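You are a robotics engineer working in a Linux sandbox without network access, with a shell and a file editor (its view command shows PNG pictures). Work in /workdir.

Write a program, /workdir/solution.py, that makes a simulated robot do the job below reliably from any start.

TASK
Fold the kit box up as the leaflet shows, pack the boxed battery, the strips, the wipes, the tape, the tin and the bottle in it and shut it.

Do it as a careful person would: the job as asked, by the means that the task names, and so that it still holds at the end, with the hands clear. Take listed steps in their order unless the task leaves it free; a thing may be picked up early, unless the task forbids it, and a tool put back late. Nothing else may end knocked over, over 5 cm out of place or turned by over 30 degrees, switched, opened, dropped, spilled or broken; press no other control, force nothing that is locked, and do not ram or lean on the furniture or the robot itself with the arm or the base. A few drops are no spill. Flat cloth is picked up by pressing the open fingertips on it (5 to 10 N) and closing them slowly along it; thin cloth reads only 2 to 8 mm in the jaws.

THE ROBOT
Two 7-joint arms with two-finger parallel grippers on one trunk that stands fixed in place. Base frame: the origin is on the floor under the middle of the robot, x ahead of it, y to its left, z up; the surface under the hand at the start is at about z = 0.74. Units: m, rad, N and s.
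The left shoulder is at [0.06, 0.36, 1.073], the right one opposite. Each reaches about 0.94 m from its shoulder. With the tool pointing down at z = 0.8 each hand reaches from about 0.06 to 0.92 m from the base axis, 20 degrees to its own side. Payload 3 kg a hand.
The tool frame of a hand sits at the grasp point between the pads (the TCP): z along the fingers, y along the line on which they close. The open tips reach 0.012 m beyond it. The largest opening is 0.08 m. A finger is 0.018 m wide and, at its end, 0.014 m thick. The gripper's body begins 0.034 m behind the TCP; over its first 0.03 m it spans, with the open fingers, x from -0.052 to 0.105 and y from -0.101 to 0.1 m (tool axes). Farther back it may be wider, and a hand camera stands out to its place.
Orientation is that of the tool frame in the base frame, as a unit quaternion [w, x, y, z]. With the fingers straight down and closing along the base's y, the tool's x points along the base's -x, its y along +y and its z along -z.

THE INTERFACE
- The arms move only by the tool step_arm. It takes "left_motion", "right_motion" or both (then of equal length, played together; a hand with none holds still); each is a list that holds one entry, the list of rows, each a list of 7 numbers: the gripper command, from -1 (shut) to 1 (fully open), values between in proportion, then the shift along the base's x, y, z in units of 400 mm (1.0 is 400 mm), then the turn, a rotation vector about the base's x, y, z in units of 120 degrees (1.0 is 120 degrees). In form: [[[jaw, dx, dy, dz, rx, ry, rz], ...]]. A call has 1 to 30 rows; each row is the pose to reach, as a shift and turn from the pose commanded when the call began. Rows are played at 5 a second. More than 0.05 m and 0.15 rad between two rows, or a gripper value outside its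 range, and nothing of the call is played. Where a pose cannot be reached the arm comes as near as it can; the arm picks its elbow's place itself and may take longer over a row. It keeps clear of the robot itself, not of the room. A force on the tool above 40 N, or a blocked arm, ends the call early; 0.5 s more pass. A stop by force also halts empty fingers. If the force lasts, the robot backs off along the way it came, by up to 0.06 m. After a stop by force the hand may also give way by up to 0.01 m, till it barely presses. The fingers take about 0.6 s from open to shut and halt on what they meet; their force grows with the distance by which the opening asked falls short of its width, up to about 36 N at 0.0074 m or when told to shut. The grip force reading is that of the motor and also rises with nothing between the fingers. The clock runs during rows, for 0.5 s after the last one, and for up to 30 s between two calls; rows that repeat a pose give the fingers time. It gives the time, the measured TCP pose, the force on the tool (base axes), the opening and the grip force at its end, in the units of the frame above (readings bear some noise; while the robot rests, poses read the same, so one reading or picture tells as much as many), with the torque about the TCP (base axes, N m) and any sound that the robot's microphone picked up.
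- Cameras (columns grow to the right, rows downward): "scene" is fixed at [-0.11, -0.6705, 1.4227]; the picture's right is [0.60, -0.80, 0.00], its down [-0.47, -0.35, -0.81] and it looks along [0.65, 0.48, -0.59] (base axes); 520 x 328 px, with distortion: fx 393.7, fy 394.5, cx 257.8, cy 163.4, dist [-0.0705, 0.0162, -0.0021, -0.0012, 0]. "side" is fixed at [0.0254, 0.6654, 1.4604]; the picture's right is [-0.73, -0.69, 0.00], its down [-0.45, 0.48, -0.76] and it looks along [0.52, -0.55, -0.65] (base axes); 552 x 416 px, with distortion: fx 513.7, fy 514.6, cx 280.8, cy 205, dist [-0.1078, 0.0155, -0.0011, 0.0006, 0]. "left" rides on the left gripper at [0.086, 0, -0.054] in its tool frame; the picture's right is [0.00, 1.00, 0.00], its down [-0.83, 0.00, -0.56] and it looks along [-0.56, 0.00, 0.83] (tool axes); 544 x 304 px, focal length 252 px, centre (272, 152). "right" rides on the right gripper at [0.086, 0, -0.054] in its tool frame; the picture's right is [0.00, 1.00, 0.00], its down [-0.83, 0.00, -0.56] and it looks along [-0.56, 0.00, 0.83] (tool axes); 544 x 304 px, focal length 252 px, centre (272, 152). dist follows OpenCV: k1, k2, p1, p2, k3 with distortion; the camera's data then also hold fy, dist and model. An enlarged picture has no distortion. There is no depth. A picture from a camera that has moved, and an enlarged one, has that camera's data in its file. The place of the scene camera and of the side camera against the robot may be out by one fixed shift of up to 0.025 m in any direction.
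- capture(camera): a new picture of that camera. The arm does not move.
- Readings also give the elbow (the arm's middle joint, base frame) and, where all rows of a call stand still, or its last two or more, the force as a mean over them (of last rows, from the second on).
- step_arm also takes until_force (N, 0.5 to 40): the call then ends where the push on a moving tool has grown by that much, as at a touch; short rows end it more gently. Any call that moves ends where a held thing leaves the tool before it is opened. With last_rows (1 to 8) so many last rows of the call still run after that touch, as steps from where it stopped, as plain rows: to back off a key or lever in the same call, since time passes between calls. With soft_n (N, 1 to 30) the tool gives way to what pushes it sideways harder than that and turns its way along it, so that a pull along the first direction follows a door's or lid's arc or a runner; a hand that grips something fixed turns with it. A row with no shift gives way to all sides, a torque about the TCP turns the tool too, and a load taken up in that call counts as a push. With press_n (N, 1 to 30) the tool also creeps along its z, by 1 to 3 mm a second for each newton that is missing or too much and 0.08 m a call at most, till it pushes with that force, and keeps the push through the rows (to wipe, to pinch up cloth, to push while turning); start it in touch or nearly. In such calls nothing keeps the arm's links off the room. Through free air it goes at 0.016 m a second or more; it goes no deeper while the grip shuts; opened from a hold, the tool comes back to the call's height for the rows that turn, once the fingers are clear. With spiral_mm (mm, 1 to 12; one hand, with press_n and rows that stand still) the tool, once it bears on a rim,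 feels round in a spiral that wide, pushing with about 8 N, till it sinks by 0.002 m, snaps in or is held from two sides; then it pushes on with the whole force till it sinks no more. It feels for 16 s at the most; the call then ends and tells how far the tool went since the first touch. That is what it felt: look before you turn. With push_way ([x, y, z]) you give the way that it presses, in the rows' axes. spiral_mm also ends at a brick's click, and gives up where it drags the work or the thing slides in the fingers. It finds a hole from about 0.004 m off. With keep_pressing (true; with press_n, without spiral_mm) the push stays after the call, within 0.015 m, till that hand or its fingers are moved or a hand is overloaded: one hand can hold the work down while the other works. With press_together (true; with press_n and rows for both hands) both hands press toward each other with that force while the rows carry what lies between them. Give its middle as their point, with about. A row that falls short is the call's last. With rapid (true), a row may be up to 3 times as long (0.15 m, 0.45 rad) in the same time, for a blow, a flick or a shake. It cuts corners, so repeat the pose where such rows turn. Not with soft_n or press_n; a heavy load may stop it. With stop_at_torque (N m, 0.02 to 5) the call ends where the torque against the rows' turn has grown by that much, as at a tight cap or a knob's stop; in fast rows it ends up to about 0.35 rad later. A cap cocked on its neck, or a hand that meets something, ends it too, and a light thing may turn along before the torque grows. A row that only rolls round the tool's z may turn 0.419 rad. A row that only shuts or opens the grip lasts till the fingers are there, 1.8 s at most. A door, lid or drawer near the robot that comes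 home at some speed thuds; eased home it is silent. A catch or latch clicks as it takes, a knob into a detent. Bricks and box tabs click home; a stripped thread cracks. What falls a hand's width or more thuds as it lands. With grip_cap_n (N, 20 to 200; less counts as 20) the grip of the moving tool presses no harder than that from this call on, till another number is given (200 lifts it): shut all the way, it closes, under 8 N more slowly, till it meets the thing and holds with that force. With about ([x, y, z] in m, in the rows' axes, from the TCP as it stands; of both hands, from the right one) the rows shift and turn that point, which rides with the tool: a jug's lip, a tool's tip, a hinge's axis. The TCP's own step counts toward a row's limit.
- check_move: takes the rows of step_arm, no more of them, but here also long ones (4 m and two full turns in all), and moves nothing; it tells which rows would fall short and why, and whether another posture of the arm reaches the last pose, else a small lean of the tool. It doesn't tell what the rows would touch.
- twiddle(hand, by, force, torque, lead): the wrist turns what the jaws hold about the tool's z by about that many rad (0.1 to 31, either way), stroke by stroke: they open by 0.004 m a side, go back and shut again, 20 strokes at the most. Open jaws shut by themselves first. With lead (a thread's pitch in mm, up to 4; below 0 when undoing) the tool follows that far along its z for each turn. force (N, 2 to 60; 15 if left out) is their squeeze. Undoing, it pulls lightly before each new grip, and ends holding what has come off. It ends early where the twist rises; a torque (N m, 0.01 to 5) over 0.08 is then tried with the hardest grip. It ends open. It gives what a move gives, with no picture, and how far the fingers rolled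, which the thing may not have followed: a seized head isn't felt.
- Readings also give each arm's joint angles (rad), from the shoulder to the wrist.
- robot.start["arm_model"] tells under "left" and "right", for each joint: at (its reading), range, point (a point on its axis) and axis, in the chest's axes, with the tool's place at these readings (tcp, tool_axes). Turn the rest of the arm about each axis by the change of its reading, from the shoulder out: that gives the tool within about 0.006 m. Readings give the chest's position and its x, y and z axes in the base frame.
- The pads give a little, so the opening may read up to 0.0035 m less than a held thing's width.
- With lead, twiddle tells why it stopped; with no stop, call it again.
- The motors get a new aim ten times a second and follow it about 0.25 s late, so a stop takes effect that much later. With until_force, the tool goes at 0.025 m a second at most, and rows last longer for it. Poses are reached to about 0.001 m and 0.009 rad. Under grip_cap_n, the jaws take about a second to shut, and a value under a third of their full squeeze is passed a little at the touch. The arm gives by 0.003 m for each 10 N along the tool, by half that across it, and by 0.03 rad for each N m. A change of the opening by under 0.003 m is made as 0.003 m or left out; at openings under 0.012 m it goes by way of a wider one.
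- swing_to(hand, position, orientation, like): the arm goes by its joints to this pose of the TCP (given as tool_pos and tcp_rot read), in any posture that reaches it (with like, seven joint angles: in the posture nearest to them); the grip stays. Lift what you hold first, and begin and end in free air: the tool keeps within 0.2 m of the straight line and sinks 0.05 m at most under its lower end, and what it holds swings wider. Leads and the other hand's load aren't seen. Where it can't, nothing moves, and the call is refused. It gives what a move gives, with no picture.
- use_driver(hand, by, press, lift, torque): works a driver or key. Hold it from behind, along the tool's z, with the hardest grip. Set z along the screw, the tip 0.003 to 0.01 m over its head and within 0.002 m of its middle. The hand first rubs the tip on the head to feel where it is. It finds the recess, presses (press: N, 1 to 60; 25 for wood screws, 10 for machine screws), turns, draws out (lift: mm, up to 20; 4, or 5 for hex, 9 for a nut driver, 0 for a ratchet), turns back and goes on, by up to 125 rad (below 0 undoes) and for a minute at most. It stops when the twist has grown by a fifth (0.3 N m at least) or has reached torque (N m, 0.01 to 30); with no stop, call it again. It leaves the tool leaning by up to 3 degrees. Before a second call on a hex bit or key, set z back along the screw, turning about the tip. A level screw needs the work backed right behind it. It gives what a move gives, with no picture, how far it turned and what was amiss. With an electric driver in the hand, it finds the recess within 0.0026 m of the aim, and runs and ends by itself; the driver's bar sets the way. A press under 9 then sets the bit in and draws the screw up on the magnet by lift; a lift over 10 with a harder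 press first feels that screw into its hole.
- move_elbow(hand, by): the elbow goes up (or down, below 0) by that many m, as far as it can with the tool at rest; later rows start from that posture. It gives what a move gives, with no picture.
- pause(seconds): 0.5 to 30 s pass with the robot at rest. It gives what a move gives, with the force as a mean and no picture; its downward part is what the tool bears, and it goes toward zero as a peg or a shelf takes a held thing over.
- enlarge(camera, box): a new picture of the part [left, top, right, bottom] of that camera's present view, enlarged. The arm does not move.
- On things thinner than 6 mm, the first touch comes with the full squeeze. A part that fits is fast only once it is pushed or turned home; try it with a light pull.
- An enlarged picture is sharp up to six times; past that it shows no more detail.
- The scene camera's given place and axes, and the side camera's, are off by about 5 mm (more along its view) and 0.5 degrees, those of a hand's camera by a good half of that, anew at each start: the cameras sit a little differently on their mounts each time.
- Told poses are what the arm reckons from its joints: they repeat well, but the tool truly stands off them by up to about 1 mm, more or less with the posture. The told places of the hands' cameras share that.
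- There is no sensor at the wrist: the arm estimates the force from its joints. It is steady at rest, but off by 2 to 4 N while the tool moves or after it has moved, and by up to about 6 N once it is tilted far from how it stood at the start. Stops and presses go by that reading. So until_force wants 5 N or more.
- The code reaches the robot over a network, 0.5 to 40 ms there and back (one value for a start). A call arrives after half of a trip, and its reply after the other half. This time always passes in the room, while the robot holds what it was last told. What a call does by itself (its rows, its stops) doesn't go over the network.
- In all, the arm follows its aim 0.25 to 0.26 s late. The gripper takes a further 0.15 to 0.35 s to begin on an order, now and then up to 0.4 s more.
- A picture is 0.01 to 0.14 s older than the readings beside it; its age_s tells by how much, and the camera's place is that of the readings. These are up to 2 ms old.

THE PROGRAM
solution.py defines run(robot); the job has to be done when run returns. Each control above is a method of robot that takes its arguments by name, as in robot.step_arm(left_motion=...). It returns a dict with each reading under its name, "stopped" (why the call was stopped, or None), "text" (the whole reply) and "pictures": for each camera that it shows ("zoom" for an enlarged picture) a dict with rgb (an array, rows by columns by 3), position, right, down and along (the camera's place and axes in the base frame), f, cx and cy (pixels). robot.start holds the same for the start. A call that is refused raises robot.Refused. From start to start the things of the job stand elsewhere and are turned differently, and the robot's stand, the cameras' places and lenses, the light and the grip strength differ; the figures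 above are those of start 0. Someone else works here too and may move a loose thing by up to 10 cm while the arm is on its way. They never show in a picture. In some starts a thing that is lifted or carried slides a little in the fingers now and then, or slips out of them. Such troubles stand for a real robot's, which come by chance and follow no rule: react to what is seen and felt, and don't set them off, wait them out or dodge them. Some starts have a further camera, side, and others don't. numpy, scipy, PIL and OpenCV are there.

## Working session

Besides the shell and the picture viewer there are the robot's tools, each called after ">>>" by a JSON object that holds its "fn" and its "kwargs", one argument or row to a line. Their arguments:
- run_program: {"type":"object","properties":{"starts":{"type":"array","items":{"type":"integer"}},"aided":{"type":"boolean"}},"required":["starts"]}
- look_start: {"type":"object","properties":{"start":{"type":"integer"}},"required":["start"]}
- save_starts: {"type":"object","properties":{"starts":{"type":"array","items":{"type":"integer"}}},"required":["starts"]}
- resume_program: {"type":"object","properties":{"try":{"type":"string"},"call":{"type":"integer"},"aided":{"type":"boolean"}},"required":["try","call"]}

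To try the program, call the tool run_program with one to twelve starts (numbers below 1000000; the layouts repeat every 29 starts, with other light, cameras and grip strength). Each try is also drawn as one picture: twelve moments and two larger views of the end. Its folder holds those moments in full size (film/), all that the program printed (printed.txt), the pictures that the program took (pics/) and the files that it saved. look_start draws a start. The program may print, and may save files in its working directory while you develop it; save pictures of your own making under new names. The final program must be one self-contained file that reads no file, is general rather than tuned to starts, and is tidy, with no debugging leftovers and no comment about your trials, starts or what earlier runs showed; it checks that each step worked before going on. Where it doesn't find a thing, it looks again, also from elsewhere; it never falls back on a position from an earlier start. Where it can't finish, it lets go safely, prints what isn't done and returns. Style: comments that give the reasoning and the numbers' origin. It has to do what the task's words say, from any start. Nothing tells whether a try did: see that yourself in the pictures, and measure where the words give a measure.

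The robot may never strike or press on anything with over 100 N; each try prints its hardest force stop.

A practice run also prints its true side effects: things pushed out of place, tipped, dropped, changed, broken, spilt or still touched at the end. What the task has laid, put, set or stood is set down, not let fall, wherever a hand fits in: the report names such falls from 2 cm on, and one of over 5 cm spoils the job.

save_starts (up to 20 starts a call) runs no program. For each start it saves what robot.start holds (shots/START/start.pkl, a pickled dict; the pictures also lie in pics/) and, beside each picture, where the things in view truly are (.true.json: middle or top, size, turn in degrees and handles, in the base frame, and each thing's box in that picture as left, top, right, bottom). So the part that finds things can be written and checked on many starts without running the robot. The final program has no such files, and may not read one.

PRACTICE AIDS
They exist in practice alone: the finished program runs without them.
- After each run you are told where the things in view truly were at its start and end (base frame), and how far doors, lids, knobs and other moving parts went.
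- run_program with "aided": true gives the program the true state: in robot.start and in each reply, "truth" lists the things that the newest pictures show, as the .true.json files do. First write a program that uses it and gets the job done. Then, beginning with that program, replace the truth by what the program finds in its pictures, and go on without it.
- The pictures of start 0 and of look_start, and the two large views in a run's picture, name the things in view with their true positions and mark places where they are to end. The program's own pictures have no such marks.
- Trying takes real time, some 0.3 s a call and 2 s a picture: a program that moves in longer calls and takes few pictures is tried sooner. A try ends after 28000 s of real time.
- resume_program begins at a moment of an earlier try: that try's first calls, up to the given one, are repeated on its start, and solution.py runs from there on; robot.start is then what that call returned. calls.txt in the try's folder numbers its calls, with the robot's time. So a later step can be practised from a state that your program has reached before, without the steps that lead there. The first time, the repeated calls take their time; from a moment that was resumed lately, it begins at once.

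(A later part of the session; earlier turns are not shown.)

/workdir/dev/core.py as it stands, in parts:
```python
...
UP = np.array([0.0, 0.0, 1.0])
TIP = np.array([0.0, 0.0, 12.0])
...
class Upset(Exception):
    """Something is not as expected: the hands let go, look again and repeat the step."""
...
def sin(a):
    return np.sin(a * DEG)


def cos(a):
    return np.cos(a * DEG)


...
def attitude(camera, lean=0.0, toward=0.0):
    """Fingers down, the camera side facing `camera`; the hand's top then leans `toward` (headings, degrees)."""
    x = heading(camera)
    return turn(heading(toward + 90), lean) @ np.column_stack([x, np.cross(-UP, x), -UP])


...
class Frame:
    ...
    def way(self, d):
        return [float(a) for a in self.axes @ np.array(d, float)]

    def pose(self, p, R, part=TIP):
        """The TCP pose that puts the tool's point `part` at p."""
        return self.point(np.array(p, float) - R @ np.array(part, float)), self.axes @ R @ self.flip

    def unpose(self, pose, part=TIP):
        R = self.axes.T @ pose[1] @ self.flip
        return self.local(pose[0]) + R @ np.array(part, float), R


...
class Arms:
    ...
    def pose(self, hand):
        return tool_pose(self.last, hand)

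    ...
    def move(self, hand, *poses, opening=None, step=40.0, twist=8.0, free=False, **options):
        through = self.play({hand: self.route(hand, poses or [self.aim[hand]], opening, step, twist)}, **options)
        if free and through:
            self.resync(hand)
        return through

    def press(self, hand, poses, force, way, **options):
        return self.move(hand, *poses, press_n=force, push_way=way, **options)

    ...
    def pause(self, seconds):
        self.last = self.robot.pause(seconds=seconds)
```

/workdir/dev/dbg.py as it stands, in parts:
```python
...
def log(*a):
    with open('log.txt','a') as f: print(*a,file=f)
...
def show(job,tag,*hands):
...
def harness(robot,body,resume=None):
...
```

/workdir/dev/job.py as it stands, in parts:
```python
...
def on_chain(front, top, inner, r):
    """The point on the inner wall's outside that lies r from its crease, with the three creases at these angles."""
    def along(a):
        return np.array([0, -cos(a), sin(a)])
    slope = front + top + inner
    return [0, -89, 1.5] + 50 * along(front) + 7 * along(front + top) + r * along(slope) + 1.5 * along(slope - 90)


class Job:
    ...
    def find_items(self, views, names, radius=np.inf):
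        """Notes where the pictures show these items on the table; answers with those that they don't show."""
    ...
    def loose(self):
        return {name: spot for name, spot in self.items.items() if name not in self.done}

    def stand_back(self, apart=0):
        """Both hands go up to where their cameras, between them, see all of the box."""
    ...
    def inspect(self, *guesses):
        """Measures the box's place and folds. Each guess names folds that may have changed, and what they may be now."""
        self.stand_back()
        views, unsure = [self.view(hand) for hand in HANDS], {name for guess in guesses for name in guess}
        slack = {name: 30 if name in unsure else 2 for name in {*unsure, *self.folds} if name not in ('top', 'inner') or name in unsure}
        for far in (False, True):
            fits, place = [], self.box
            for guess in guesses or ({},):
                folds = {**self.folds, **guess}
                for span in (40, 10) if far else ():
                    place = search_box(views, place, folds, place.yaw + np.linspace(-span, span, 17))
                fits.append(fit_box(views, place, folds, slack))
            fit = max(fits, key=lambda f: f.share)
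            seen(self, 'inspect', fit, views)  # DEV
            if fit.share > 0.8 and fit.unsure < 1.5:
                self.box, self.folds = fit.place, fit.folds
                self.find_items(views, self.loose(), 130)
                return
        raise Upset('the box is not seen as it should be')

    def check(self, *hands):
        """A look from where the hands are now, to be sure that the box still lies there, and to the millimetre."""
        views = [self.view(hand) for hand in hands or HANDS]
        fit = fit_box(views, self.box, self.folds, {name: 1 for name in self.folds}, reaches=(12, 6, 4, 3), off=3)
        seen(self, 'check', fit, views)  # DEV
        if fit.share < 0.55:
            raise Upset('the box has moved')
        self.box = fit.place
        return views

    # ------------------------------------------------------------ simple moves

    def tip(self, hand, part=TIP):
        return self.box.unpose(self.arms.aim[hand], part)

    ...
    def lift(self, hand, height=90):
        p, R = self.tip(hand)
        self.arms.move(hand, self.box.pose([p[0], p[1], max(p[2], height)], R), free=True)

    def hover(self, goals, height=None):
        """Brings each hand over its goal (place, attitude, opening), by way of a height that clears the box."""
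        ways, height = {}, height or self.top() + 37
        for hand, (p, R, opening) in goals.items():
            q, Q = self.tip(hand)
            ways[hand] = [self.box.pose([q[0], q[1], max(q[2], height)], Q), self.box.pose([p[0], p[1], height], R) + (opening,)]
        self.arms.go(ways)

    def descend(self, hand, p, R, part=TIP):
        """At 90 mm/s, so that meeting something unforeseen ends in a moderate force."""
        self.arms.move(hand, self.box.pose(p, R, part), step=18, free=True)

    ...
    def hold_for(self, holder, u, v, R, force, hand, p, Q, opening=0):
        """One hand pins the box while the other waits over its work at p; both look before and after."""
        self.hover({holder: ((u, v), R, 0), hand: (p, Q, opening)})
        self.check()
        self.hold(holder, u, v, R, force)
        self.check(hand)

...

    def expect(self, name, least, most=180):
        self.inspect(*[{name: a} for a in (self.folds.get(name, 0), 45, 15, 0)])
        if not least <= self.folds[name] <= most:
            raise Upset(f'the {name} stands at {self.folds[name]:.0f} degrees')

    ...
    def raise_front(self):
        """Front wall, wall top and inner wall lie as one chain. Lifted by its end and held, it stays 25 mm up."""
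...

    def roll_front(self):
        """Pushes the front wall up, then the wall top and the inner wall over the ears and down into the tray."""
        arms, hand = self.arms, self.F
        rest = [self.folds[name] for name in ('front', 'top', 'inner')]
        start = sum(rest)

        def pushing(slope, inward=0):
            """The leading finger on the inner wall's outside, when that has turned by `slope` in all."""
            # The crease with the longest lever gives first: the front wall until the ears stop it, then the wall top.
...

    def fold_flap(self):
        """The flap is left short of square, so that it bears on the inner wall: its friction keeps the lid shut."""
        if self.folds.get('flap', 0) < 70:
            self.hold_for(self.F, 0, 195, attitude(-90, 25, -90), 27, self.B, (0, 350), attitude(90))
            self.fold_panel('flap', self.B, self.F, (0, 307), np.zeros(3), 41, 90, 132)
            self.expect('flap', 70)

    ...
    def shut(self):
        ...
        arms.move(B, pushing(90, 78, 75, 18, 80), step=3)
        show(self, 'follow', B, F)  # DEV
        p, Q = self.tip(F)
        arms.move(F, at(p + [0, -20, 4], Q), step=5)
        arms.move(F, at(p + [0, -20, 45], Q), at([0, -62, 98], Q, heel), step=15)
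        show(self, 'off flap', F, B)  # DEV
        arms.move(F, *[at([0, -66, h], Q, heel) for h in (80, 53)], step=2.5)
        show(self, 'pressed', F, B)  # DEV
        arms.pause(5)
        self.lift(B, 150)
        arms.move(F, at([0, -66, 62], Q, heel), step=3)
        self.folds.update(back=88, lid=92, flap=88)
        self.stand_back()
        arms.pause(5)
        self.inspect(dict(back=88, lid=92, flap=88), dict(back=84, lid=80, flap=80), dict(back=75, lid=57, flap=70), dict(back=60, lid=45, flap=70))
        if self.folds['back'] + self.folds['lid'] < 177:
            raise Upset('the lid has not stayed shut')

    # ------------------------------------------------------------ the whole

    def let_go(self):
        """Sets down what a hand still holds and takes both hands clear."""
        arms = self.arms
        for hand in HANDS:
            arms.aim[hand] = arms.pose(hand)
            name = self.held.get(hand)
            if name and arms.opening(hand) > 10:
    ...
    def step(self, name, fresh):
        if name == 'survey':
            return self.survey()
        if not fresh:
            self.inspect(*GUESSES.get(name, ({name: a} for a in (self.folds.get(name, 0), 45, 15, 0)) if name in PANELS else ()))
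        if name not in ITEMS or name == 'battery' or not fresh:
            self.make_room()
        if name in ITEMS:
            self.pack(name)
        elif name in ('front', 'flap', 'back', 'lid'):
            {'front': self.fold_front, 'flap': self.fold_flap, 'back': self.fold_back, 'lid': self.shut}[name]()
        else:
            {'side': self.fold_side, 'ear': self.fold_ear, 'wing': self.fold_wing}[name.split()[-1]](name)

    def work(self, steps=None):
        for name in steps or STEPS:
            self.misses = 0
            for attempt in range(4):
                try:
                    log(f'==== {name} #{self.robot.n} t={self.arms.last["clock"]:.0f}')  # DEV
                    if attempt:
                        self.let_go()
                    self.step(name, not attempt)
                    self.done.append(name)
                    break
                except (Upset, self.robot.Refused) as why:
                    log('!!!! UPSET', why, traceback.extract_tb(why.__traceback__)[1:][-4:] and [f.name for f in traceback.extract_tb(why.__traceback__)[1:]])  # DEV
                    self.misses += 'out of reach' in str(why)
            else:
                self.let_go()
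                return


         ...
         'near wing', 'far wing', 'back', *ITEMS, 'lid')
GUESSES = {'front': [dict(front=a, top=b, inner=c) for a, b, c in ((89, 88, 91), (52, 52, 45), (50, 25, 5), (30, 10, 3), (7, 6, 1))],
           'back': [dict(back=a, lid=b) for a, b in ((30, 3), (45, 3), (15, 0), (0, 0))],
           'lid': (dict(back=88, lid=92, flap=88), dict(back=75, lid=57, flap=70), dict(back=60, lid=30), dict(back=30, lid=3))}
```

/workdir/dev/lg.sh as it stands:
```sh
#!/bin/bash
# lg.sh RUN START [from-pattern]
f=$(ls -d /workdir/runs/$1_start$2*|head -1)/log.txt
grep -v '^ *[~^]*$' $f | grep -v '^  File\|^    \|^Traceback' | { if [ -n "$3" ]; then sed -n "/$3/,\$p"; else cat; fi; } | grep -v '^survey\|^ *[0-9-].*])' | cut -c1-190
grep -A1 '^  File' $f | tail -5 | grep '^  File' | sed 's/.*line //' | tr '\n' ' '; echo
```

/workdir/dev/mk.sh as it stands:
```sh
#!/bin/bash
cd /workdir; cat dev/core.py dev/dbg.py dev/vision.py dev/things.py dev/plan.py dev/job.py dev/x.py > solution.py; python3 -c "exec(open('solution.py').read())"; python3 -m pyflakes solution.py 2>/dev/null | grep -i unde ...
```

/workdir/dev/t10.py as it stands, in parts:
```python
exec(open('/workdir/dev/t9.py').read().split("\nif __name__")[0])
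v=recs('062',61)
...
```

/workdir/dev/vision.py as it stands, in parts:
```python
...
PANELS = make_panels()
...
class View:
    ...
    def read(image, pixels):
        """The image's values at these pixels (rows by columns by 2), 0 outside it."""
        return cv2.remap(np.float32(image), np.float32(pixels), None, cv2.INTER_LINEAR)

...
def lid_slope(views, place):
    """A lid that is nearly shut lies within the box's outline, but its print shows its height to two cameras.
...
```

```bash
cd /workdir && cp dev/job.py dev/job_v2b.py && python3 - <<'E'
s=open('dev/job.py').read()
def rep(old,new,n=1):
    global s
    assert s.count(old)==n,(s.count(old),old)
    s=s.replace(old,new)
# inspect: keep only the folds in question
rep("""        slack = {name: 30 if name in unsure else 2 for name in {*unsure, *self.folds} if name not in ('top', 'inner') or name in unsure}
""","""        slack = {**dict.fromkeys(self.folds, 1.5), **dict.fromkeys(unsure, 30)}
""")
rep("""                self.box, self.folds = fit.place, fit.folds
                self.find_items(views, self.loose(), 130)
                return
""","""                self.box = fit.place
                self.folds.update({name: fit.folds[name] for name in unsure})
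                self.find_items(views, self.loose(), 130)
                return views
""")
rep("""    def expect(self, name, least, most=180):
        self.inspect(*[{name: a} for a in (self.folds.get(name, 0), 45, 15, 0)])
        if not least <= self.folds[name] <= most:
""","""    def measure(self, name):
        """A panel that stands upright shows little of its outline and may read too high: it never rests beyond the forecast."""
        forecast = self.folds.get(name, 0)
        self.inspect(*[{name: a} for a in (forecast, 45, 15, 0)])
        if forecast > 70:
            self.folds[name] = min(self.folds[name], forecast)

    def expect(self, name, least):
        self.measure(name)
        if self.folds[name] < least:
""")
a=s.index("    def roll_front(self):"); b=s.index("    def fold_flap(self):")
s=s[:a]+'''    def flatten_front(self):
        """A chain that has sprung back as a hook would drag the ears along, so it is bent open again."""
        arms, hand, R, part = self.arms, self.F, attitude(0), TIP + [0, 13, 0]
        _, v, w = on_chain(*self.chain(), 48.3)
        p = np.array([0, v + 9, min(w - 13, 60)])
        self.hold_for(self.B, 0, 260, attitude(0, 12, 90), 25, hand, p + [0, 13, 0], R)
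        self.descend(hand, p, R, part)
        arms.move(hand, *[self.box.pose([0, v, w], R, part) for v, w in ((-135, 40), (-160, 33), (-175, 20), (-180, 10))], step=8)
        show(self, 'flattened', hand)  # DEV
        arms.pause(5)
        arms.move(hand, *[self.box.pose([0, v, w], R, part) for v, w in ((-175, 20), (-160, 40), (-135, 80))], step=12, free=True)

    def roll_front(self):
        """Pushes the front wall up, then the wall top and the inner wall over the ears and down into the tray."""
        arms, at, hand, rest = self.arms, self.box.pose, self.F, self.chain()
        start = sum(rest)

        def pushing(slope, inward=0):
            """The leading finger on the inner wall's outside, when that has turned by `slope` in all."""
            # The crease with the longest lever gives first: the front wall until the ears stop it, then the wall top.
            load = np.clip((slope - start) / 26, 0, 1)
            top, inner = rest[1] + 11 * load, rest[2] + np.interp(slope, (110, 150), (8, 14)) * load
            # The front wall bends the ears in. Sliding toward the crease, the finger's friction eases that, and beyond
            # 150 degrees it draws the wall back, so that the ears spring out from under the inner wall.
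            front = min(slope - top - inner, np.interp(slope, (150, 172), (92, 86)))
            top = min(slope - front - inner, max(79, top))
            p = on_chain(front, top, slope - front - top, np.interp(slope, (92, 150), (42, 34)) if slope > 90 else 48.3)
            if slope <= 90:
                p += [0, inward * np.interp(slope, (start + 15, max(start + 16, 80)), (1, 0)), -np.interp(slope, (30, 70, 90), (14, 12, 6.3))]
                p[2] = max(p[2], 2.5)
            # The hand leans in, so that the finger keeps its lever when the inner wall comes down on the ears.
            lean, opening = np.interp(slope, (135, 173, 208, 222), (0, 25, 42, 45)), np.interp(slope, (98, 125), (0, 50))
            return at(p, attitude(0, lean, 90), TIP - [0, opening / 2 + 13, 0]) + (opening,)

        def straddling(inner, outer, w, lean=0):
            return at([0, inner, w], attitude(0, lean, 90), TIP - [0, (inner - outer) / 2, 0]) + (inner - outer,)

        p, R = self.box.unpose(pushing(start)[:2])
        p += 12 * np.array([0, -sin(max(start, 90)), -cos(max(start, 90))])
        self.hold_for(self.B, 0, 260, attitude(0, 12, 90), 15, hand, p, R, pushing(start)[2])
        self.descend(hand, p, R)
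        inward = 0
        if start < 60:
            # Friction has to carry the end until the push turns the wall by itself.
            arms.move(hand, pushing(start, -2), step=4)
            arms.press(hand, [arms.aim[hand]] * 5, 7, self.box.way([0, 1, 0]))
            inward = np.clip((arms.aim[hand][0] - pushing(start)[0]) @ self.box.axes[:, 1], -6, 8)
            show(self, f'engaged {inward:.1f}', hand)  # DEV
        slopes = [*np.arange(start, 90, 4), *np.arange(max(start, 94), 222, 4), 222]
        for k in (70, 90, 110, 130, 150):  # DEV
            if [1 for slope in slopes if k - (70 if k == 70 else 20) < slope <= k]:  # DEV
                arms.move(hand, *[pushing(slope, inward) for slope in slopes if k - (70 if k == 70 else 20) < slope <= k], step=8, twist=3)  # DEV
                show(self, f'roll {k}', hand)  # DEV
        #F arms.move(hand, *[pushing(slope, inward) for slope in slopes if slope <= 150], step=8, twist=3)
        # From here on the push goes down into the table, and the leaning hand needs the holder's room.
        p, R = self.tip(self.B)
        arms.move(self.B, at(p + UP * 30, R), at(p + [0, 90, 90], R), free=True)
        for k in (168, 186, 204, 222):  # DEV
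            arms.move(hand, *[pushing(slope, inward) for slope in slopes if k - 18 < slope <= k], step=8, twist=3)  # DEV
            show(self, f'roll {k}', hand)  # DEV
        #F arms.move(hand, *[pushing(slope) for slope in slopes if slope > 150], step=8, twist=3)
        # The hand rights itself, one finger inside the inner wall and one outside the front wall.
        arms.move(hand, *[straddling(*state) for state in ((-64, -114, 37, 28), (-61, -106, 33, 12), (-60, -94, 29), (-61, -92, 22),
                                                           (-64, -91.5, 15))], step=2.5, twist=2.5)
        show(self, 'rolled', hand)  # DEV
        # The tabs drag on the floor for the last 20 degrees. Rising as they close, the fingers lift them; sinking, they would jam.
        arms.move(hand, straddling(-72, -91.5, 18), *[straddling(-79, -91.5, 23)] * 3, step=1.5)
        show(self, 'closed', hand)  # DEV

    def latch_front(self):
        """With both walls pinched, the palm presses the wall top down and rocks; eased, the two tabs click into their slots."""
        arms, at, hand, R, down = self.arms, self.box.pose, self.F, attitude(0), [0, 0, -1]
        for rock in (2, 2.5, 3, 3):
            arms.move(hand, at([0, -85.7, 12], R), opening=14, step=2, free=True, may_stop=True)
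            arms.move(hand, *[at([0, -85.7, 12], R)] * 3, opening=8.3, grip_cap_n=200, may_stop=True)
            show(self, 'squeezed', hand)  # DEV
            arms.move(hand, at([0, -85.7, -1], R), step=1.5, may_stop=True)
            show(self, 'down', hand)  # DEV
            arms.press(hand, [at([0, -85.7, -1], attitude(0, rock * a, 90)) for a in (1, 1, -1, -1) * 3 + (0, 0)], 30, down, may_stop=True)
            show(self, 'rocked', hand)  # DEV
            arms.press(hand, [arms.aim[hand]] * 8, 30, down, opening=12, may_stop=True)
            show(self, 'eased', hand)  # DEV
            if arms.clicks >= 2:
                break
        arms.move(hand, at([0, -85.7, 12], R), step=4, may_stop=True)
        arms.move(hand, opening=70)
        self.lift(hand)

    def chain(self):
        return [self.folds.get(name, 0) for name in ('front', 'top', 'inner')]

    def fold_front(self):
        """Only tabs that are in their slots keep the front wall upright."""
        if self.chain()[0] < 70 and sum(self.chain()[1:]) > 55:
            self.flatten_front()
            self.inspect(*GUESSES['front'][1:])
        if on_chain(*self.chain(), 48.3)[2] < 8:
            self.raise_front()
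            self.inspect(*GUESSES['front'][-2:], dict(front=0, top=0, inner=0))
            if on_chain(*self.chain(), 48.3)[2] < 8:
                raise Upset('the front wall did not come up')
        if self.chain()[0] < 84:
            self.arms.clicks = 0
            self.roll_front()
        else:
            self.hover({self.F: ((0, -81), attitude(0), 45)})
            self.descend(self.F, [0, -81, 23], attitude(0))
        self.latch_front()
        # The wall top bears on the ears, which draws the sides upright.
        self.folds.update({name: 89 for name in self.folds if 'side' in name and self.arms.clicks})
        self.inspect(*GUESSES['front'])
        if self.arms.clicks < 2 or self.folds['front'] < 84:
            raise Upset('the tabs are not in their slots')
        self.folds.update(GUESSES['front'][0])

'''+s[b:]
a=s.index("        arms.pause(5)\n        self.lift(B, 150)"); b=s.index("    # ------------------------------------------------------------ the whole")
s=s[:a]+'''        arms.pause(5)
        p, R = self.tip(B)
        arms.move(B, at(p + [0, 0, 25], R), at(p + [0, 110, 70], R), step=20)
        arms.move(F, at([0, -66, 62], Q, heel), step=3)
        self.stand_back()
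        arms.pause(5)
        if not self.is_shut():
            raise Upset('the lid has not stayed shut')

    def is_shut(self):
        slope, likeness = lid_slope(self.inspect(*GUESSES['lid']), self.box)
        log('lid slope', slope, round(likeness, 2))  # DEV
        return likeness > 0.8 and slope > 178

'''+s[b:]
rep("""            self.inspect(*GUESSES.get(name, ({name: a} for a in (self.folds.get(name, 0), 45, 15, 0)) if name in PANELS else ()))
""","""            if name == 'lid':
                if self.is_shut():
                    return
            elif name in PANELS and name not in GUESSES:
                self.measure(name)
            else:
                self.inspect(*GUESSES.get(name, ()))
""")
rep("((89, 88, 91), (52, 52, 45), (50, 25, 5), (30, 10, 3), (7, 6, 1))]","((89.5, 88, 92), (78, 35, 60), (52, 52, 45), (50, 25, 5), (22, 22, 18), (20, 5, 0), (6, 4, 0))]")
rep("for attempt in range(4):","for attempt in range(6):")
open('dev/job.py','w').write(s)
E
cat > dev/x.py <<'E'
def body(j):
    j.fold_front()
def run(robot): harness(robot,body,('062_start80',175))
E
dev/mk.sh
```

```text
00:52:28  File "<stdin>", line 21
    ""","""    def measure(self, name):
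        ^^^^^^^^^^^^^^^^^^^^^^^^^^^^^^^
SyntaxError: invalid syntax. Perhaps you forgot a comma?
```

```bash
cd /workdir && cat > dev/p.py <<'E'
"""patch tool: stdin holds blocks  @@ file / old / == / new ;  old may be 'A ... B' (from line A up to, not including, line B) via a line '...' """
import sys,re
files={}
for blk in re.split(r'^@@ ',sys.stdin.read(),flags=re.M)[1:]:
    name,rest=blk.split('\n',1); old,new=re.split(r'^==\n',rest,maxsplit=1,flags=re.M)
    f='/workdir/dev/'+name.strip()+'.py'; s=files.get(f) or open(f).read()
    if '\n...\n' in old:
        a,b=old.split('\n...\n'); b=b.rstrip('\n')
        assert s.count(a)==1,(s.count(a),a); i=s.index(a); j=s.index(b,i+len(a)); s=s[:i]+new+s[j:]
    else:
        if s.count(old)!=1: old,new=old.rstrip('\n'),new.rstrip('\n')
        assert s.count(old)==1,(s.count(old),old); s=s.replace(old,new)
    files[f]=s
for f,s in files.items(): open(f,'w').write(s)
E
python3 dev/p.py <<'E'
@@ job
        slack = {name: 30 if name in unsure else 2 for name in {*unsure, *self.folds} if name not in ('top', 'inner') or name in unsure}
==
        slack = {**dict.fromkeys(self.folds, 1.5), **dict.fromkeys(unsure, 30)}
@@ job
                self.box, self.folds = fit.place, fit.folds
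                self.find_items(views, self.loose(), 130)
                return
==
                self.box = fit.place
                self.folds.update({name: fit.folds[name] for name in unsure})
                self.find_items(views, self.loose(), 130)
                return views
@@ job
    def expect(self, name, least, most=180):
        self.inspect(*[{name: a} for a in (self.folds.get(name, 0), 45, 15, 0)])
        if not least <= self.folds[name] <= most:
==
    def measure(self, name):
        """A panel that stands upright shows little of its outline and may read too high: it never rests beyond the forecast."""
        forecast = self.folds.get(name, 0)
        self.inspect(*[{name: a} for a in (forecast, 45, 15, 0)])
        if forecast > 70:
            self.folds[name] = min(self.folds[name], forecast)

    def expect(self, name, least):
        self.measure(name)
        if self.folds[name] < least:
@@ job
    def roll_front(self):
...
    def fold_flap(self):
==
    def flatten_front(self):
        """A chain that has sprung back as a hook would drag the ears along, so it is bent open again."""
        arms, hand, R, part = self.arms, self.F, attitude(0), TIP + [0, 13, 0]
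        _, v, w = on_chain(*self.chain(), 48.3)
        p = np.array([0, v + 9, min(w - 13, 60)])
        self.hold_for(self.B, 0, 260, attitude(0, 12, 90), 25, hand, p + [0, 13, 0], R)
        self.descend(hand, p, R, part)
        arms.move(hand, *[self.box.pose([0, v, w], R, part) for v, w in ((-135, 40), (-160, 33), (-175, 20), (-180, 10))], step=8)
        show(self, 'flattened', hand)  # DEV
        arms.pause(5)
        arms.move(hand, *[self.box.pose([0, v, w], R, part) for v, w in ((-175, 20), (-160, 40), (-135, 80))], step=12, free=True)

    def roll_front(self):
        """Pushes the front wall up, then the wall top and the inner wall over the ears and down into the tray."""
        arms, at, hand, rest = self.arms, self.box.pose, self.F, self.chain()
        start = sum(rest)

        def pushing(slope, inward=0):
            """The leading finger on the inner wall's outside, when that has turned by `slope` in all."""
            # The crease with the longest lever gives first: the front wall until the ears stop it, then the wall top.
            load = np.clip((slope - start) / 26, 0, 1)
            top, inner = rest[1] + 11 * load, rest[2] + np.interp(slope, (110, 150), (8, 14)) * load
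            # The front wall bends the ears in. Sliding toward the crease, the finger's friction eases that, and beyond
            # 150 degrees it draws the wall back, so that the ears spring out from under the inner wall.
            front = min(slope - top - inner, np.interp(slope, (150, 172), (92, 86)))
            top = min(slope - front - inner, max(79, top))
            p = on_chain(front, top, slope - front - top, np.interp(slope, (92, 150), (42, 34)) if slope > 90 else 48.3)
            if slope <= 90:
                p += [0, inward * np.interp(slope, (start + 15, max(start + 16, 80)), (1, 0)), -np.interp(slope, (30, 70, 90), (14, 12, 6.3))]
                p[2] = max(p[2], 2.5)
            # The hand leans in, so that the finger keeps its lever when the inner wall comes down on the ears.
            lean, opening = np.interp(slope, (135, 173, 208, 222), (0, 25, 42, 45)), np.interp(slope, (98, 125), (0, 50))
            return self.box.pose(p, attitude(0, lean, 90), TIP - [0, opening / 2 + 13, 0]) + (opening,)

        def straddling(inner, outer, w, lean=0):
            return self.box.pose([0, inner, w], attitude(0, lean, 90), TIP - [0, (inner - outer) / 2, 0]) + (inner - outer,)

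        p, R = self.box.unpose(pushing(start)[:2])
        p += 12 * np.array([0, -sin(max(start, 90)), -cos(max(start, 90))])
        self.hold_for(self.B, 0, 260, attitude(0, 12, 90), 15, hand, p, R, pushing(start)[2])
        self.descend(hand, p, R)
        inward = 0
        if start < 60:
            # Friction has to carry the end until the push turns the wall by itself.
            arms.move(hand, pushing(start, -2), step=4)
            arms.press(hand, [arms.aim[hand]] * 5, 7, self.box.way([0, 1, 0]))
            inward = np.clip((arms.aim[hand][0] - pushing(start)[0]) @ self.box.axes[:, 1], -6, 8)
            show(self, f'engaged {inward:.1f}', hand)  # DEV
        slopes = [*np.arange(start, 90, 4), *np.arange(max(start, 94), 222, 4), 222]
        for k in (70, 90, 110, 130, 150):  # DEV
            if [1 for slope in slopes if k - (70 if k == 70 else 20) < slope <= k]:  # DEV
                arms.move(hand, *[pushing(slope, inward) for slope in slopes if k - (70 if k == 70 else 20) < slope <= k], step=8, twist=3)  # DEV
                show(self, f'roll {k}', hand)  # DEV
        #F arms.move(hand, *[pushing(slope, inward) for slope in slopes if slope <= 150], step=8, twist=3)
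        # From here on the push goes down into the table, and the leaning hand needs the holder's room.
        p, R = self.tip(self.B)
        arms.move(self.B, self.box.pose(p + UP * 30, R), self.box.pose(p + [0, 90, 90], R), free=True)
        for k in (168, 186, 204, 222):  # DEV
            arms.move(hand, *[pushing(slope, inward) for slope in slopes if k - 18 < slope <= k], step=8, twist=3)  # DEV
            show(self, f'roll {k}', hand)  # DEV
        #F arms.move(hand, *[pushing(slope) for slope in slopes if slope > 150], step=8, twist=3)
        # The hand rights itself, one finger inside the inner wall and one outside the front wall.
        arms.move(hand, *[straddling(*state) for state in ((-64, -114, 37, 28), (-61, -106, 33, 12), (-60, -94, 29), (-61, -92, 22),
                                                           (-64, -91.5, 15))], step=2.5, twist=2.5)
        show(self, 'rolled', hand)  # DEV
        # The tabs drag on the floor for the last 20 degrees. Rising as they close, the fingers lift them; sinking, they would jam.
        arms.move(hand, straddling(-72, -91.5, 18), *[straddling(-79, -91.5, 23)] * 3, step=1.5)
        show(self, 'closed', hand)  # DEV

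    def latch_front(self):
        """With both walls pinched, the palm presses the wall top down and rocks; eased, the two tabs click into their slots."""
        arms, at, hand, R, down = self.arms, self.box.pose, self.F, attitude(0), [0, 0, -1]
        for rock in (2, 2.5, 3, 3):
            arms.move(hand, at([0, -85.7, 12], R), opening=14, step=2, free=True, may_stop=True)
            arms.move(hand, *[at([0, -85.7, 12], R)] * 3, opening=8.3, grip_cap_n=200, may_stop=True)
            show(self, 'squeezed', hand)  # DEV
            arms.move(hand, at([0, -85.7, -1], R), step=1.5, may_stop=True)
            show(self, 'down', hand)  # DEV
            arms.press(hand, [at([0, -85.7, -1], attitude(0, rock * a, 90)) for a in (1, 1, -1, -1) * 3 + (0, 0)], 30, down, may_stop=True)
            show(self, 'rocked', hand)  # DEV
            arms.press(hand, [arms.aim[hand]] * 8, 30, down, opening=12, may_stop=True)
            show(self, 'eased', hand)  # DEV
            if arms.clicks >= 2:
                break
        arms.move(hand, at([0, -85.7, 12], R), step=4, may_stop=True)
        arms.move(hand, opening=70)
        self.lift(hand)

    def chain(self):
        return [self.folds.get(name, 0) for name in ('front', 'top', 'inner')]

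    def fold_front(self):
        """Only tabs that are in their slots keep the front wall upright."""
        if self.chain()[0] < 70 and sum(self.chain()[1:]) > 55:
            self.flatten_front()
            self.inspect(*GUESSES['front'][1:])
        if on_chain(*self.chain(), 48.3)[2] < 8:
            self.raise_front()
            self.inspect(*GUESSES['front'][-2:], dict(front=0, top=0, inner=0))
            if on_chain(*self.chain(), 48.3)[2] < 8:
                raise Upset('the front wall did not come up')
        if self.chain()[0] < 84:
            self.arms.clicks = 0
            self.roll_front()
        else:
            self.hover({self.F: ((0, -81), attitude(0), 45)})
            self.descend(self.F, [0, -81, 23], attitude(0))
        self.latch_front()
        # The wall top bears on the ears, which draws the sides upright.
        self.folds.update({name: 89 for name in self.folds if 'side' in name and self.arms.clicks})
        self.inspect(*GUESSES['front'])
        if self.arms.clicks < 2 or self.folds['front'] < 84:
            raise Upset('the tabs are not in their slots')
        self.folds.update(GUESSES['front'][0])

@@ job
        arms.pause(5)
        self.lift(B, 150)
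...
    # ------------------------------------------------------------ the whole
==
        arms.pause(5)
        p, R = self.tip(B)
        arms.move(B, at(p + [0, 0, 25], R), at(p + [0, 110, 70], R), step=20)
        arms.move(F, at([0, -66, 62], Q, heel), step=3)
        self.folds.update(GUESSES['lid'][0])
        self.stand_back()
        arms.pause(5)
        if not self.is_shut():
            raise Upset('the lid has not stayed shut')

    def is_shut(self):
        slope, likeness = lid_slope(self.inspect(*GUESSES['lid']), self.box)
        log('lid slope', slope, round(likeness, 2))  # DEV
        return likeness > 0.8 and slope > 178

@@ job
            self.inspect(*GUESSES.get(name, ({name: a} for a in (self.folds.get(name, 0), 45, 15, 0)) if name in PANELS else ()))
==
            if name == 'lid':
                if self.is_shut():
                    return
            elif name in PANELS and name not in GUESSES:
                self.measure(name)
            else:
                self.inspect(*GUESSES.get(name, ()))
@@ job
((89, 88, 91), (52, 52, 45), (50, 25, 5), (30, 10, 3), (7, 6, 1))]
==
((89.5, 88, 92), (78, 35, 60), (52, 52, 45), (50, 25, 5), (22, 22, 18), (20, 5, 0), (6, 4, 0))]
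@@ job
for attempt in range(4):
==
for attempt in range(6):
@@ job
        arms, at, hand, rest = self.arms, self.box.pose, self.F, self.chain()
==
        arms, hand, rest = self.arms, self.F, self.chain()
E
cat > dev/x.py <<'E'
def body(j):
    j.fold_front()
def run(robot): harness(robot,body,('062_start80',175))
E
dev/mk.sh
```

```text
00:53:01
```

>>> {"fn": "resume_program", "kwargs": {
  "try": "062_start80",
  "call": 175,
  "aided": true
}}

```text
start 80: the program ran to its end; ended at 382 s after 40 calls; force stops 2, the hardest at 46 N; side effects: none; picture: runs/063_start80/film.png
truly, at the start (base frame, m): kit box middle [0.55, 0.13, 0.741], turned 142.0 degrees; boxed battery middle [0.643, 0.358, 0.748], turned -24.0 degrees; kit box inside top [0.549, 0.129, 0.743], turned 142.0 degrees; strips middle [0.551, -0.254, 0.748], turned -170.0 degrees; wipes middle [0.849, 0.234, 0.749], turned 141.0 degrees; tape middle [0.504, -0.382, 0.75], turned -46.0 degrees; tin middle [0.811, 0.398, 0.749], turned 88.0 degrees; bottle middle [0.473, -0.239, 0.749], turned -91.0 degrees; kit box left lid wing middle [0.506, -0.123, 0.741], turned to 0.0 degrees (shut 90.0, open 0.0); kit box right front ear middle [0.516, 0.302, 0.741], turned to 0.0 degrees (shut 90.0, open 0.0); kit box left back ear middle [0.584, -0.04, 0.741], turned to 0.0 degrees (shut 90.0, open 0.0); kit box right side middle [0.446, 0.211, 0.741], turned to 0.0 degrees (shut 90.0, open 0.0); kit box front wall middle [0.62, 0.221, 0.741], turned to -0.0 degrees (shut 90.0, open 0.0); kit box lid flap middle [0.348, -0.128, 0.741], turned to 0.0 degrees (shut 90.0, open 0.0); kit box wall top middle [0.637, 0.243, 0.741], turned to -0.0 degrees (shut 90.0, open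 0.0); kit box lid middle [0.413, -0.046, 0.741], turned to 0.0 degrees (shut 90.0, open 0.0)
truly, at the end (base frame, m): kit box middle [0.514, 0.147, 0.742], turned -179.0 degrees; boxed battery middle [0.643, 0.358, 0.748], turned -24.0 degrees; kit box inside top [0.514, 0.146, 0.743], turned -179.0 degrees; strips middle [0.551, -0.254, 0.748], turned -170.0 degrees; wipes middle [0.849, 0.234, 0.749], turned 141.0 degrees; tape middle [0.504, -0.382, 0.75], turned -46.0 degrees; tin middle [0.811, 0.398, 0.749], turned 88.0 degrees; bottle middle [0.456, -0.3, 0.749], turned 180.0 degrees; kit box wall top middle [0.512, 0.233, 0.791], turned to 92.2 degrees (shut 90.0, open 0.0); kit box right front ear middle [0.434, 0.232, 0.767], turned to 89.6 degrees (shut 90.0, open 0.0); kit box front wall middle [0.512, 0.237, 0.767], turned to 89.4 degrees (shut 90.0, open 0.0); kit box inner wall middle [0.512, 0.23, 0.767], turned to 87.0 degrees (shut 90.0, open 0.0); kit box right side middle [0.407, 0.145, 0.767], turned to 89.5 degrees (shut 90.0, open 0.0); kit box right lid wing middle [0.397, -0.082, 0.742], turned to 0.1 degrees (shut 90.0, open 0.0); kit box right back ear middle [0.437, 0.059, 0.767], turned to 87.0 degrees (shut 90.0, open 0.0); kit box lid middle [0.519, -0.076, 0.741], turned to 0.1 degrees (shut 90.0, open 0.0)
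truly, parts that move: kit box left lid wing turns from 90 (shut) to 0 (open) degrees: 0 at the start, 0 to 0.1 on the way, 0.1 at the end; kit box right front ear turns from 90 (shut) to 0 (open) degrees: 0 at the start, -8.6 to 151.8 on the way, 89.6 at the end; kit box left back ear turns from 90 (shut) to 0 (open) degrees: 0 at the start, -1 to 150.2 on the way, 88.5 at the end; kit box right side turns from 90 (shut) to 0 (open) degrees: 0 at the start, 0 to 138.7 on the way, 89.5 at the end; kit box front wall turns from 90 (shut) to 0 (open) degrees: -0 at the start, -0 to 92.6 on the way, 89.4 at the end; kit box lid flap turns from 90 (shut) to 0 (open) degrees: 0 at the start, 0 to 0.1 on the way, 0.1 at the end; kit box wall top turns from 90 (shut) to 0 (open) degrees: -0 at the start, -0.2 to 97.9 on the way, 92.2 at the end; kit box lid turns from 90 (shut) to 0 (open) degrees: 0 at the start, -0.1 to 0.3 on the way, 0.1 at the end
```

```bash
cd /workdir && dev/lg.sh 063 80 | grep -v 'check share 0.9\|check share 1\|^plan' | cut -c1-170
```

```text
#183 check share 0.86 +-1.0 moved [-0.1, -1.7],-0.1 err [-0.5, -1.8],0.1
#186 engaged 5.6: t=331 l(0.2,-203.0,2.4) F(2,-8,1) op0.0 off(0,2,0d,tilt0) top=4 front=4 RFe=89
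#187 roll 70: t=334 l(-0.0,-157.6,76.4) F(1,-1,2) op0.0 off(0,2,0d,tilt0) inner=10 top=18 front=42 LFe=89
#188 roll 90: t=336 l(0.0,-124.9,95.7) F(1,-2,2) op0.0 off(0,2,0d,tilt1) inner=8 top=16 front=64
#189 roll 110: t=338 l(-0.4,-99.3,96.4) F(-0,-1,1) op22.4 off(0,2,0d,tilt0) inner=7 top=14 front=89
#190 roll 130: t=339 l(-0.6,-98.4,88.6) F(3,-2,6) op49.5 off(0,2,0d,tilt0) inner=12 top=22 front=93 LFe=105 RFe=107
#191 roll 150: t=340 l(-1.4,-89.2,82.9) F(-2,-1,7) op49.8 off(0,2,0d,tilt0) top=42 LFe=103 RFe=105
#193 roll 168: t=344 l(-1.7,-85.0,80.0) F(1,2,6) op49.8 off(0,2,0d,tilt0) inner=15 top=57 front=90 LFe=100 RFe=97 Ls=82 Rs=82
#194 roll 186: t=345 l(-1.6,-82.2,72.4) F(-2,1,6) op49.8 off(0,2,0d,tilt0) top=82 front=86 LFe=98 RFe=93 Ls=88 Rs=87
#195 roll 204: t=347 l(-1.5,-80.5,68.0) F(-0,1,7) op49.5 off(0,2,0d,tilt0) top=93 LFe=95 RFe=90 Ls=91 Rs=90
#196 roll 222: t=348 l(-1.7,-82.5,60.8) F(-1,5,7) op49.5 top=88 inner=38 LFe=92
   #197 STOP stopped in row 25 (left hand): the held thing left the tool; the commanded pose is now the measured one
#198 rolled: t=355 l(-1.5,-78.0,17.3) F(1,1,7) op27.1 inner=54 front=90 top=98 LFe=90
#199 closed: t=358 l(-0.8,-86.0,22.8) F(-1,0,1) op21.1 off(1,-7,0d,tilt2) inner=65 front=89 top=95
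#201 squeezed: t=361 l(-0.9,-85.8,17.6) F(9,-4,32) op20.5 off(1,-6,0d,tilt0) inner=73 front=90 top=88 Ls=89
   #202 STOP stopped in row 4 (left hand): the force on the tool passed its limit at 42 N (the readings are from after the stop); the commanded pose is now the measured o
#202 down: t=362 l(-1.5,-85.3,17.7) F(-1,-0,3) op17.2 off(0,-4,0d,tilt0) inner=85 top=81
   #203 STOP stopped in row 2 (left hand): the force on the tool passed its limit at 46 N (the readings are from after the stop); the commanded pose is now the measured o
#203 rocked: t=363 l(-1.5,-85.1,17.8) F(-1,-1,3) op14.5 off(0,-2,0d,tilt0) inner=98 top=73 Rs=88
#204 eased: t=365 l(-2.6,-85.2,14.9) F(5,-5,26) op14.5 off(0,-2,0d,tilt0) inner=99
#206 squeezed: t=368 l(0.5,-85.8,10.7) F(-2,1,5) op9.2 off(2,-0,0d,tilt0) inner=104 top=76
   #207 heard: click, click
#207 down: t=371 l(0.0,-85.8,6.7) F(5,-2,28) op9.6 off(2,-0,0d,tilt0) inner=94 top=86
#208 rocked: t=374 l(-0.4,-86.0,6.2) F(6,-3,34) op9.6 off(2,-0,0d,tilt1) inner=89 top=92
#209 eased: t=376 l(-0.6,-84.6,6.0) F(4,-1,30) op11.6 off(2,-0,0d,tilt0) inner=87
#215 inspect share 0.99 +-0.4 moved [2.9, -1.1],0.7 err [0.4, -0.9],0.4 front=88/89 top=49/92 inner=41/87
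```

```bash
cd /workdir && python3 dev/p.py <<'E'
@@ job
        arms.move(hand, *[straddling(*state) for state in ((-64, -114, 37, 28), (-61, -106, 33, 12), (-60, -94, 29), (-61, -92, 22),
...
            show(self, 'squeezed', hand)  # DEV
==
        arms.move(hand, *[straddling(*state) for state in ((-64, -114, 37, 28), (-61, -106, 33, 12), (-60, -94, 29), (-60, -92, 22),
                                                           (-58, -92, 12), (-66, -92, 12))], step=2.5, twist=2.5)
        show(self, 'rolled', hand)  # DEV

    def latch_front(self):
        """With both walls pinched, the palm presses the wall top down and rocks; eased, the two tabs click into their slots."""
        arms, at, hand, R, down = self.arms, self.box.pose, self.F, attitude(0), [0, 0, -1]
        for rock in (2, 2.5, 3, 3):
            # The tabs drag on the floor for the last 20 degrees. Each time the inner finger rises, its friction eases them.
            for _ in range(3):
                arms.move(hand, *[at([0, -85.7, 12], attitude(0, 4 * a, 90)) for a in (1, 1, -1, -1) * 2 + (0, 0)],
                          opening=8.3, step=4, grip_cap_n=200, may_stop=True)
                show(self, 'squeezing', hand)  # DEV
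                if arms.opening(hand) < 12:
                    break
@@ job
            show(self, 'squeezed', hand)  # DEV
            arms.move(hand, at([0, -85.7, -1], R), step=1.5, may_stop=True)
==
            arms.move(hand, at([0, -85.7, -1], R), step=1.5, may_stop=True)
@@ job
            if arms.clicks >= 2:
                break
        arms.move(hand, at([0, -85.7, 12], R), step=4, may_stop=True)
==
            arms.move(hand, at([0, -85.7, 12], R), step=4, may_stop=True)
            if arms.clicks >= 2:
                break
@@ job
            self.descend(self.F, [0, -81, 23], attitude(0))
==
            self.descend(self.F, [0, -81, 12], attitude(0))
E
dev/mk.sh
```

```text
01:07:06
```

>>> {"fn": "resume_program", "kwargs": {
  "try": "062_start80",
  "call": 175,
  "aided": true
}}

```text
start 80: the program ran to its end; ended at 372 s after 33 calls; force stops 0; side effects: none; picture: runs/064_start80/film.png
truly, at the start (base frame, m): kit box middle [0.55, 0.13, 0.741], turned 142.0 degrees; boxed battery middle [0.643, 0.358, 0.748], turned -24.0 degrees; kit box inside top [0.549, 0.129, 0.743], turned 142.0 degrees; strips middle [0.551, -0.254, 0.748], turned -170.0 degrees; wipes middle [0.849, 0.234, 0.749], turned 141.0 degrees; tape middle [0.504, -0.382, 0.75], turned -46.0 degrees; tin middle [0.811, 0.398, 0.749], turned 88.0 degrees; bottle middle [0.473, -0.239, 0.749], turned -91.0 degrees; kit box left lid wing middle [0.506, -0.123, 0.741], turned to 0.0 degrees (shut 90.0, open 0.0); kit box right front ear middle [0.516, 0.302, 0.741], turned to 0.0 degrees (shut 90.0, open 0.0); kit box left back ear middle [0.584, -0.04, 0.741], turned to 0.0 degrees (shut 90.0, open 0.0); kit box right side middle [0.446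, 0.211, 0.741], turned to 0.0 degrees (shut 90.0, open 0.0); kit box front wall middle [0.62, 0.221, 0.741], turned to -0.0 degrees (shut 90.0, open 0.0); kit box lid flap middle [0.348, -0.128, 0.741], turned to 0.0 degrees (shut 90.0, open 0.0); kit box wall top middle [0.637, 0.243, 0.741], turned to -0.0 degrees (shut 90.0, open 0.0); kit box lid middle [0.413, -0.046, 0.741], turned to 0.0 degrees (shut 90.0, open 0.0)
truly, at the end (base frame, m): kit box middle [0.514, 0.146, 0.742], turned -179.0 degrees; boxed battery middle [0.643, 0.358, 0.748], turned -24.0 degrees; kit box inside top [0.514, 0.145, 0.743], turned -179.0 degrees; strips middle [0.551, -0.254, 0.748], turned -170.0 degrees; wipes middle [0.849, 0.234, 0.749], turned 141.0 degrees; tape middle [0.504, -0.382, 0.75], turned -46.0 degrees; tin middle [0.811, 0.398, 0.749], turned 88.0 degrees; bottle middle [0.456, -0.3, 0.749], turned 180.0 degrees; kit box wall top middle [0.513, 0.232, 0.792], turned to 90.2 degrees (shut 90.0, open 0.0); kit box right front ear middle [0.436, 0.231, 0.767], turned to 89.6 degrees (shut 90.0, open 0.0); kit box front wall middle [0.513, 0.236, 0.767], turned to 89.4 degrees (shut 90.0, open 0.0); kit box inner wall middle [0.513, 0.229, 0.767], turned to 89.0 degrees (shut 90.0, open 0.0); kit box right side middle [0.407, 0.145, 0.767], turned to 89.2 degrees (shut 90.0, open 0.0); kit box right lid wing middle [0.396, -0.082, 0.742], turned to 0.1 degrees (shut 90.0, open 0.0); kit box right back ear middle [0.437, 0.058, 0.767], turned to 87.0 degrees (shut 90.0, open 0.0); kit box lid middle [0.517, -0.077, 0.741], turned to 0.0 degrees (shut 90.0, open 0.0)
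truly, parts that move: kit box left lid wing turns from 90 (shut) to 0 (open) degrees: 0 at the start, 0 to 0.1 on the way, 0.1 at the end; kit box right front ear turns from 90 (shut) to 0 (open) degrees: 0 at the start, 0 to 107.3 on the way, 89.6 at the end; kit box left back ear turns from 90 (shut) to 0 (open) degrees: 0 at the start, 0 to 0 on the way, 0 at the end; kit box right side turns from 90 (shut) to 0 (open) degrees: 0 at the start, 0 to 90.4 on the way, 89.2 at the end; kit box front wall turns from 90 (shut) to 0 (open) degrees: -0 at the start, -0 to 92.6 on the way, 89.4 at the end; kit box lid flap turns from 90 (shut) to 0 (open) degrees: 0 at the start, 0 to 0.1 on the way, 0.1 at the end; kit box wall top turns from 90 (shut) to 0 (open) degrees: -0 at the start, -0 to 97.9 on the way, 90.2 at the end; kit box lid turns from 90 (shut) to 0 (open) degrees: 0 at the start, -0.1 to 0 on the way, 0 at the end
```

```bash
cd /workdir && dev/lg.sh 064 80 'roll 222' | grep -v 'check share 0.9\|check share 1\|^plan' | cut -c1-170
```

```text
#196 roll 222: t=348 l(-0.9,-82.2,60.4) F(0,5,6) op49.8 off(2,0,0d,tilt0) top=88 inner=39 LFe=92
   #197 STOP stopped in row 29 (left hand): the held thing left the tool; the commanded pose is now the measured one
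#198 rolled: t=356 l(-0.4,-78.3,13.3) F(1,4,7) op25.4 off(2,-2,0d,tilt0) inner=59 front=90 top=98
#199 squeezing: t=358 l(-0.1,-84.8,13.7) F(2,2,6) op9.2 off(3,0,0d,tilt0) inner=108 top=72 LFe=90 Ls=88 Rs=88
   #200 heard: click, click
#200 down: t=361 l(-1.5,-85.1,7.5) F(3,-2,22) op9.2 off(3,0,0d,tilt0) inner=100 top=81
#201 rocked: t=364 l(-1.9,-85.0,6.5) F(6,-1,31) op9.2 off(3,0,0d,tilt0) inner=91 top=89
#202 eased: t=366 l(-2.0,-84.5,6.4) F(7,1,29) op12.2 off(3,0,0d,tilt0) inner=89
#208 inspect share 0.98 +-0.4 moved [2.7, -0.3],0.3 err [-0.3, -0.8],0.3 front=88/89 top=53/90 inner=37/89
```

```bash
cd /workdir && cat > dev/x.py <<'E'
def body(j):
    j.roll_front(); j.arms.pause(4); j.arms.move(j.F,opening=70); j.let_go(); j.step('front',False)
def run(robot): harness(robot,body,('062_start80',175))
E
dev/mk.sh
```

```text
01:09:18
```

>>> {"fn": "resume_program", "kwargs": {
  "try": "062_start80",
  "call": 175,
  "aided": true
}}

```text
start 80: the program ran to its end; ended at 476 s after 92 calls; force stops 0; side effects: none; picture: runs/065_start80/film.png
truly, at the start (base frame, m): kit box middle [0.55, 0.13, 0.741], turned 142.0 degrees; boxed battery middle [0.643, 0.358, 0.748], turned -24.0 degrees; kit box inside top [0.549, 0.129, 0.743], turned 142.0 degrees; strips middle [0.551, -0.254, 0.748], turned -170.0 degrees; wipes middle [0.849, 0.234, 0.749], turned 141.0 degrees; tape middle [0.504, -0.382, 0.75], turned -46.0 degrees; tin middle [0.811, 0.398, 0.749], turned 88.0 degrees; bottle middle [0.473, -0.239, 0.749], turned -91.0 degrees; kit box left lid wing middle [0.506, -0.123, 0.741], turned to 0.0 degrees (shut 90.0, open 0.0); kit box right front ear middle [0.516, 0.302, 0.741], turned to 0.0 degrees (shut 90.0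, open 0.0); kit box left back ear middle [0.584, -0.04, 0.741], turned to 0.0 degrees (shut 90.0, open 0.0); kit box right side middle [0.446, 0.211, 0.741], turned to 0.0 degrees (shut 90.0, open 0.0); kit box front wall middle [0.62, 0.221, 0.741], turned to -0.0 degrees (shut 90.0, open 0.0); kit box lid flap middle [0.348, -0.128, 0.741], turned to 0.0 degrees (shut 90.0, open 0.0); kit box wall top middle [0.637, 0.243, 0.741], turned to -0.0 degrees (shut 90.0, open 0.0); kit box lid middle [0.413, -0.046, 0.741], turned to 0.0 degrees (shut 90.0, open 0.0)
truly, at the end (base frame, m): kit box middle [0.516, 0.154, 0.742], turned -179.0 degrees; boxed battery middle [0.643, 0.358, 0.748], turned -24.0 degrees; kit box inside top [0.516, 0.152, 0.743], turned -179.0 degrees; strips middle [0.551, -0.254, 0.748], turned -170.0 degrees; wipes middle [0.849, 0.234, 0.749], turned 141.0 degrees; tape middle [0.504, -0.382, 0.75], turned -46.0 degrees; tin middle [0.811, 0.398, 0.749], turned 88.0 degrees; bottle middle [0.456, -0.3, 0.749], turned 180.0 degrees; kit box right front ear middle [0.433, 0.24, 0.771], turned to 86.1 degrees (shut 90.0, open 0.0); kit box inner wall middle [0.513, 0.312, 0.776], turned to 26.6 degrees (shut 90.0, open 0.0); kit box right side middle [0.406, 0.152, 0.766], turned to 81.2 degrees (shut 90.0, open 0.0); kit box right lid wing middle [0.399, -0.075, 0.742], turned to 0.1 degrees (shut 90.0, open 0.0); kit box wall top middle [0.514, 0.295, 0.754], turned to 16.7 degrees (shut 90.0, open 0.0); kit box front wall middle [0.514, 0.268, 0.747], turned to 12.4 degrees (shut 90.0, open 0.0); kit box right back ear middle [0.435, 0.066, 0.771], turned to 87.2 degrees (shut 90.0, open 0.0); kit box lid middle [0.521, -0.069, 0.741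], turned to 0.1 degrees (shut 90.0, open 0.0)
truly, parts that move: kit box left lid wing turns from 90 (shut) to 0 (open) degrees: 0 at the start, 0 to 0.1 on the way, 0.1 at the end; kit box right front ear turns from 90 (shut) to 0 (open) degrees: 0 at the start, 0 to 107.5 on the way, 86.1 at the end; kit box left back ear turns from 90 (shut) to 0 (open) degrees: 0 at the start, 0 to 0 on the way, 0 at the end; kit box right side turns from 90 (shut) to 0 (open) degrees: 0 at the start, 0 to 90.3 on the way, 81.2 at the end; kit box front wall turns from 90 (shut) to 0 (open) degrees: -0 at the start, -0 to 92.6 on the way, 12.4 at the end; kit box lid flap turns from 90 (shut) to 0 (open) degrees: 0 at the start, 0 to 0.1 on the way, 0.1 at the end; kit box wall top turns from 90 (shut) to 0 (open) degrees: -0 at the start, -0.7 to 97.7 on the way, 16.7 at the end; kit box lid turns from 90 (shut) to 0 (open) degrees: 0 at the start, -0.1 to 0.1 on the way, 0.1 at the end
```

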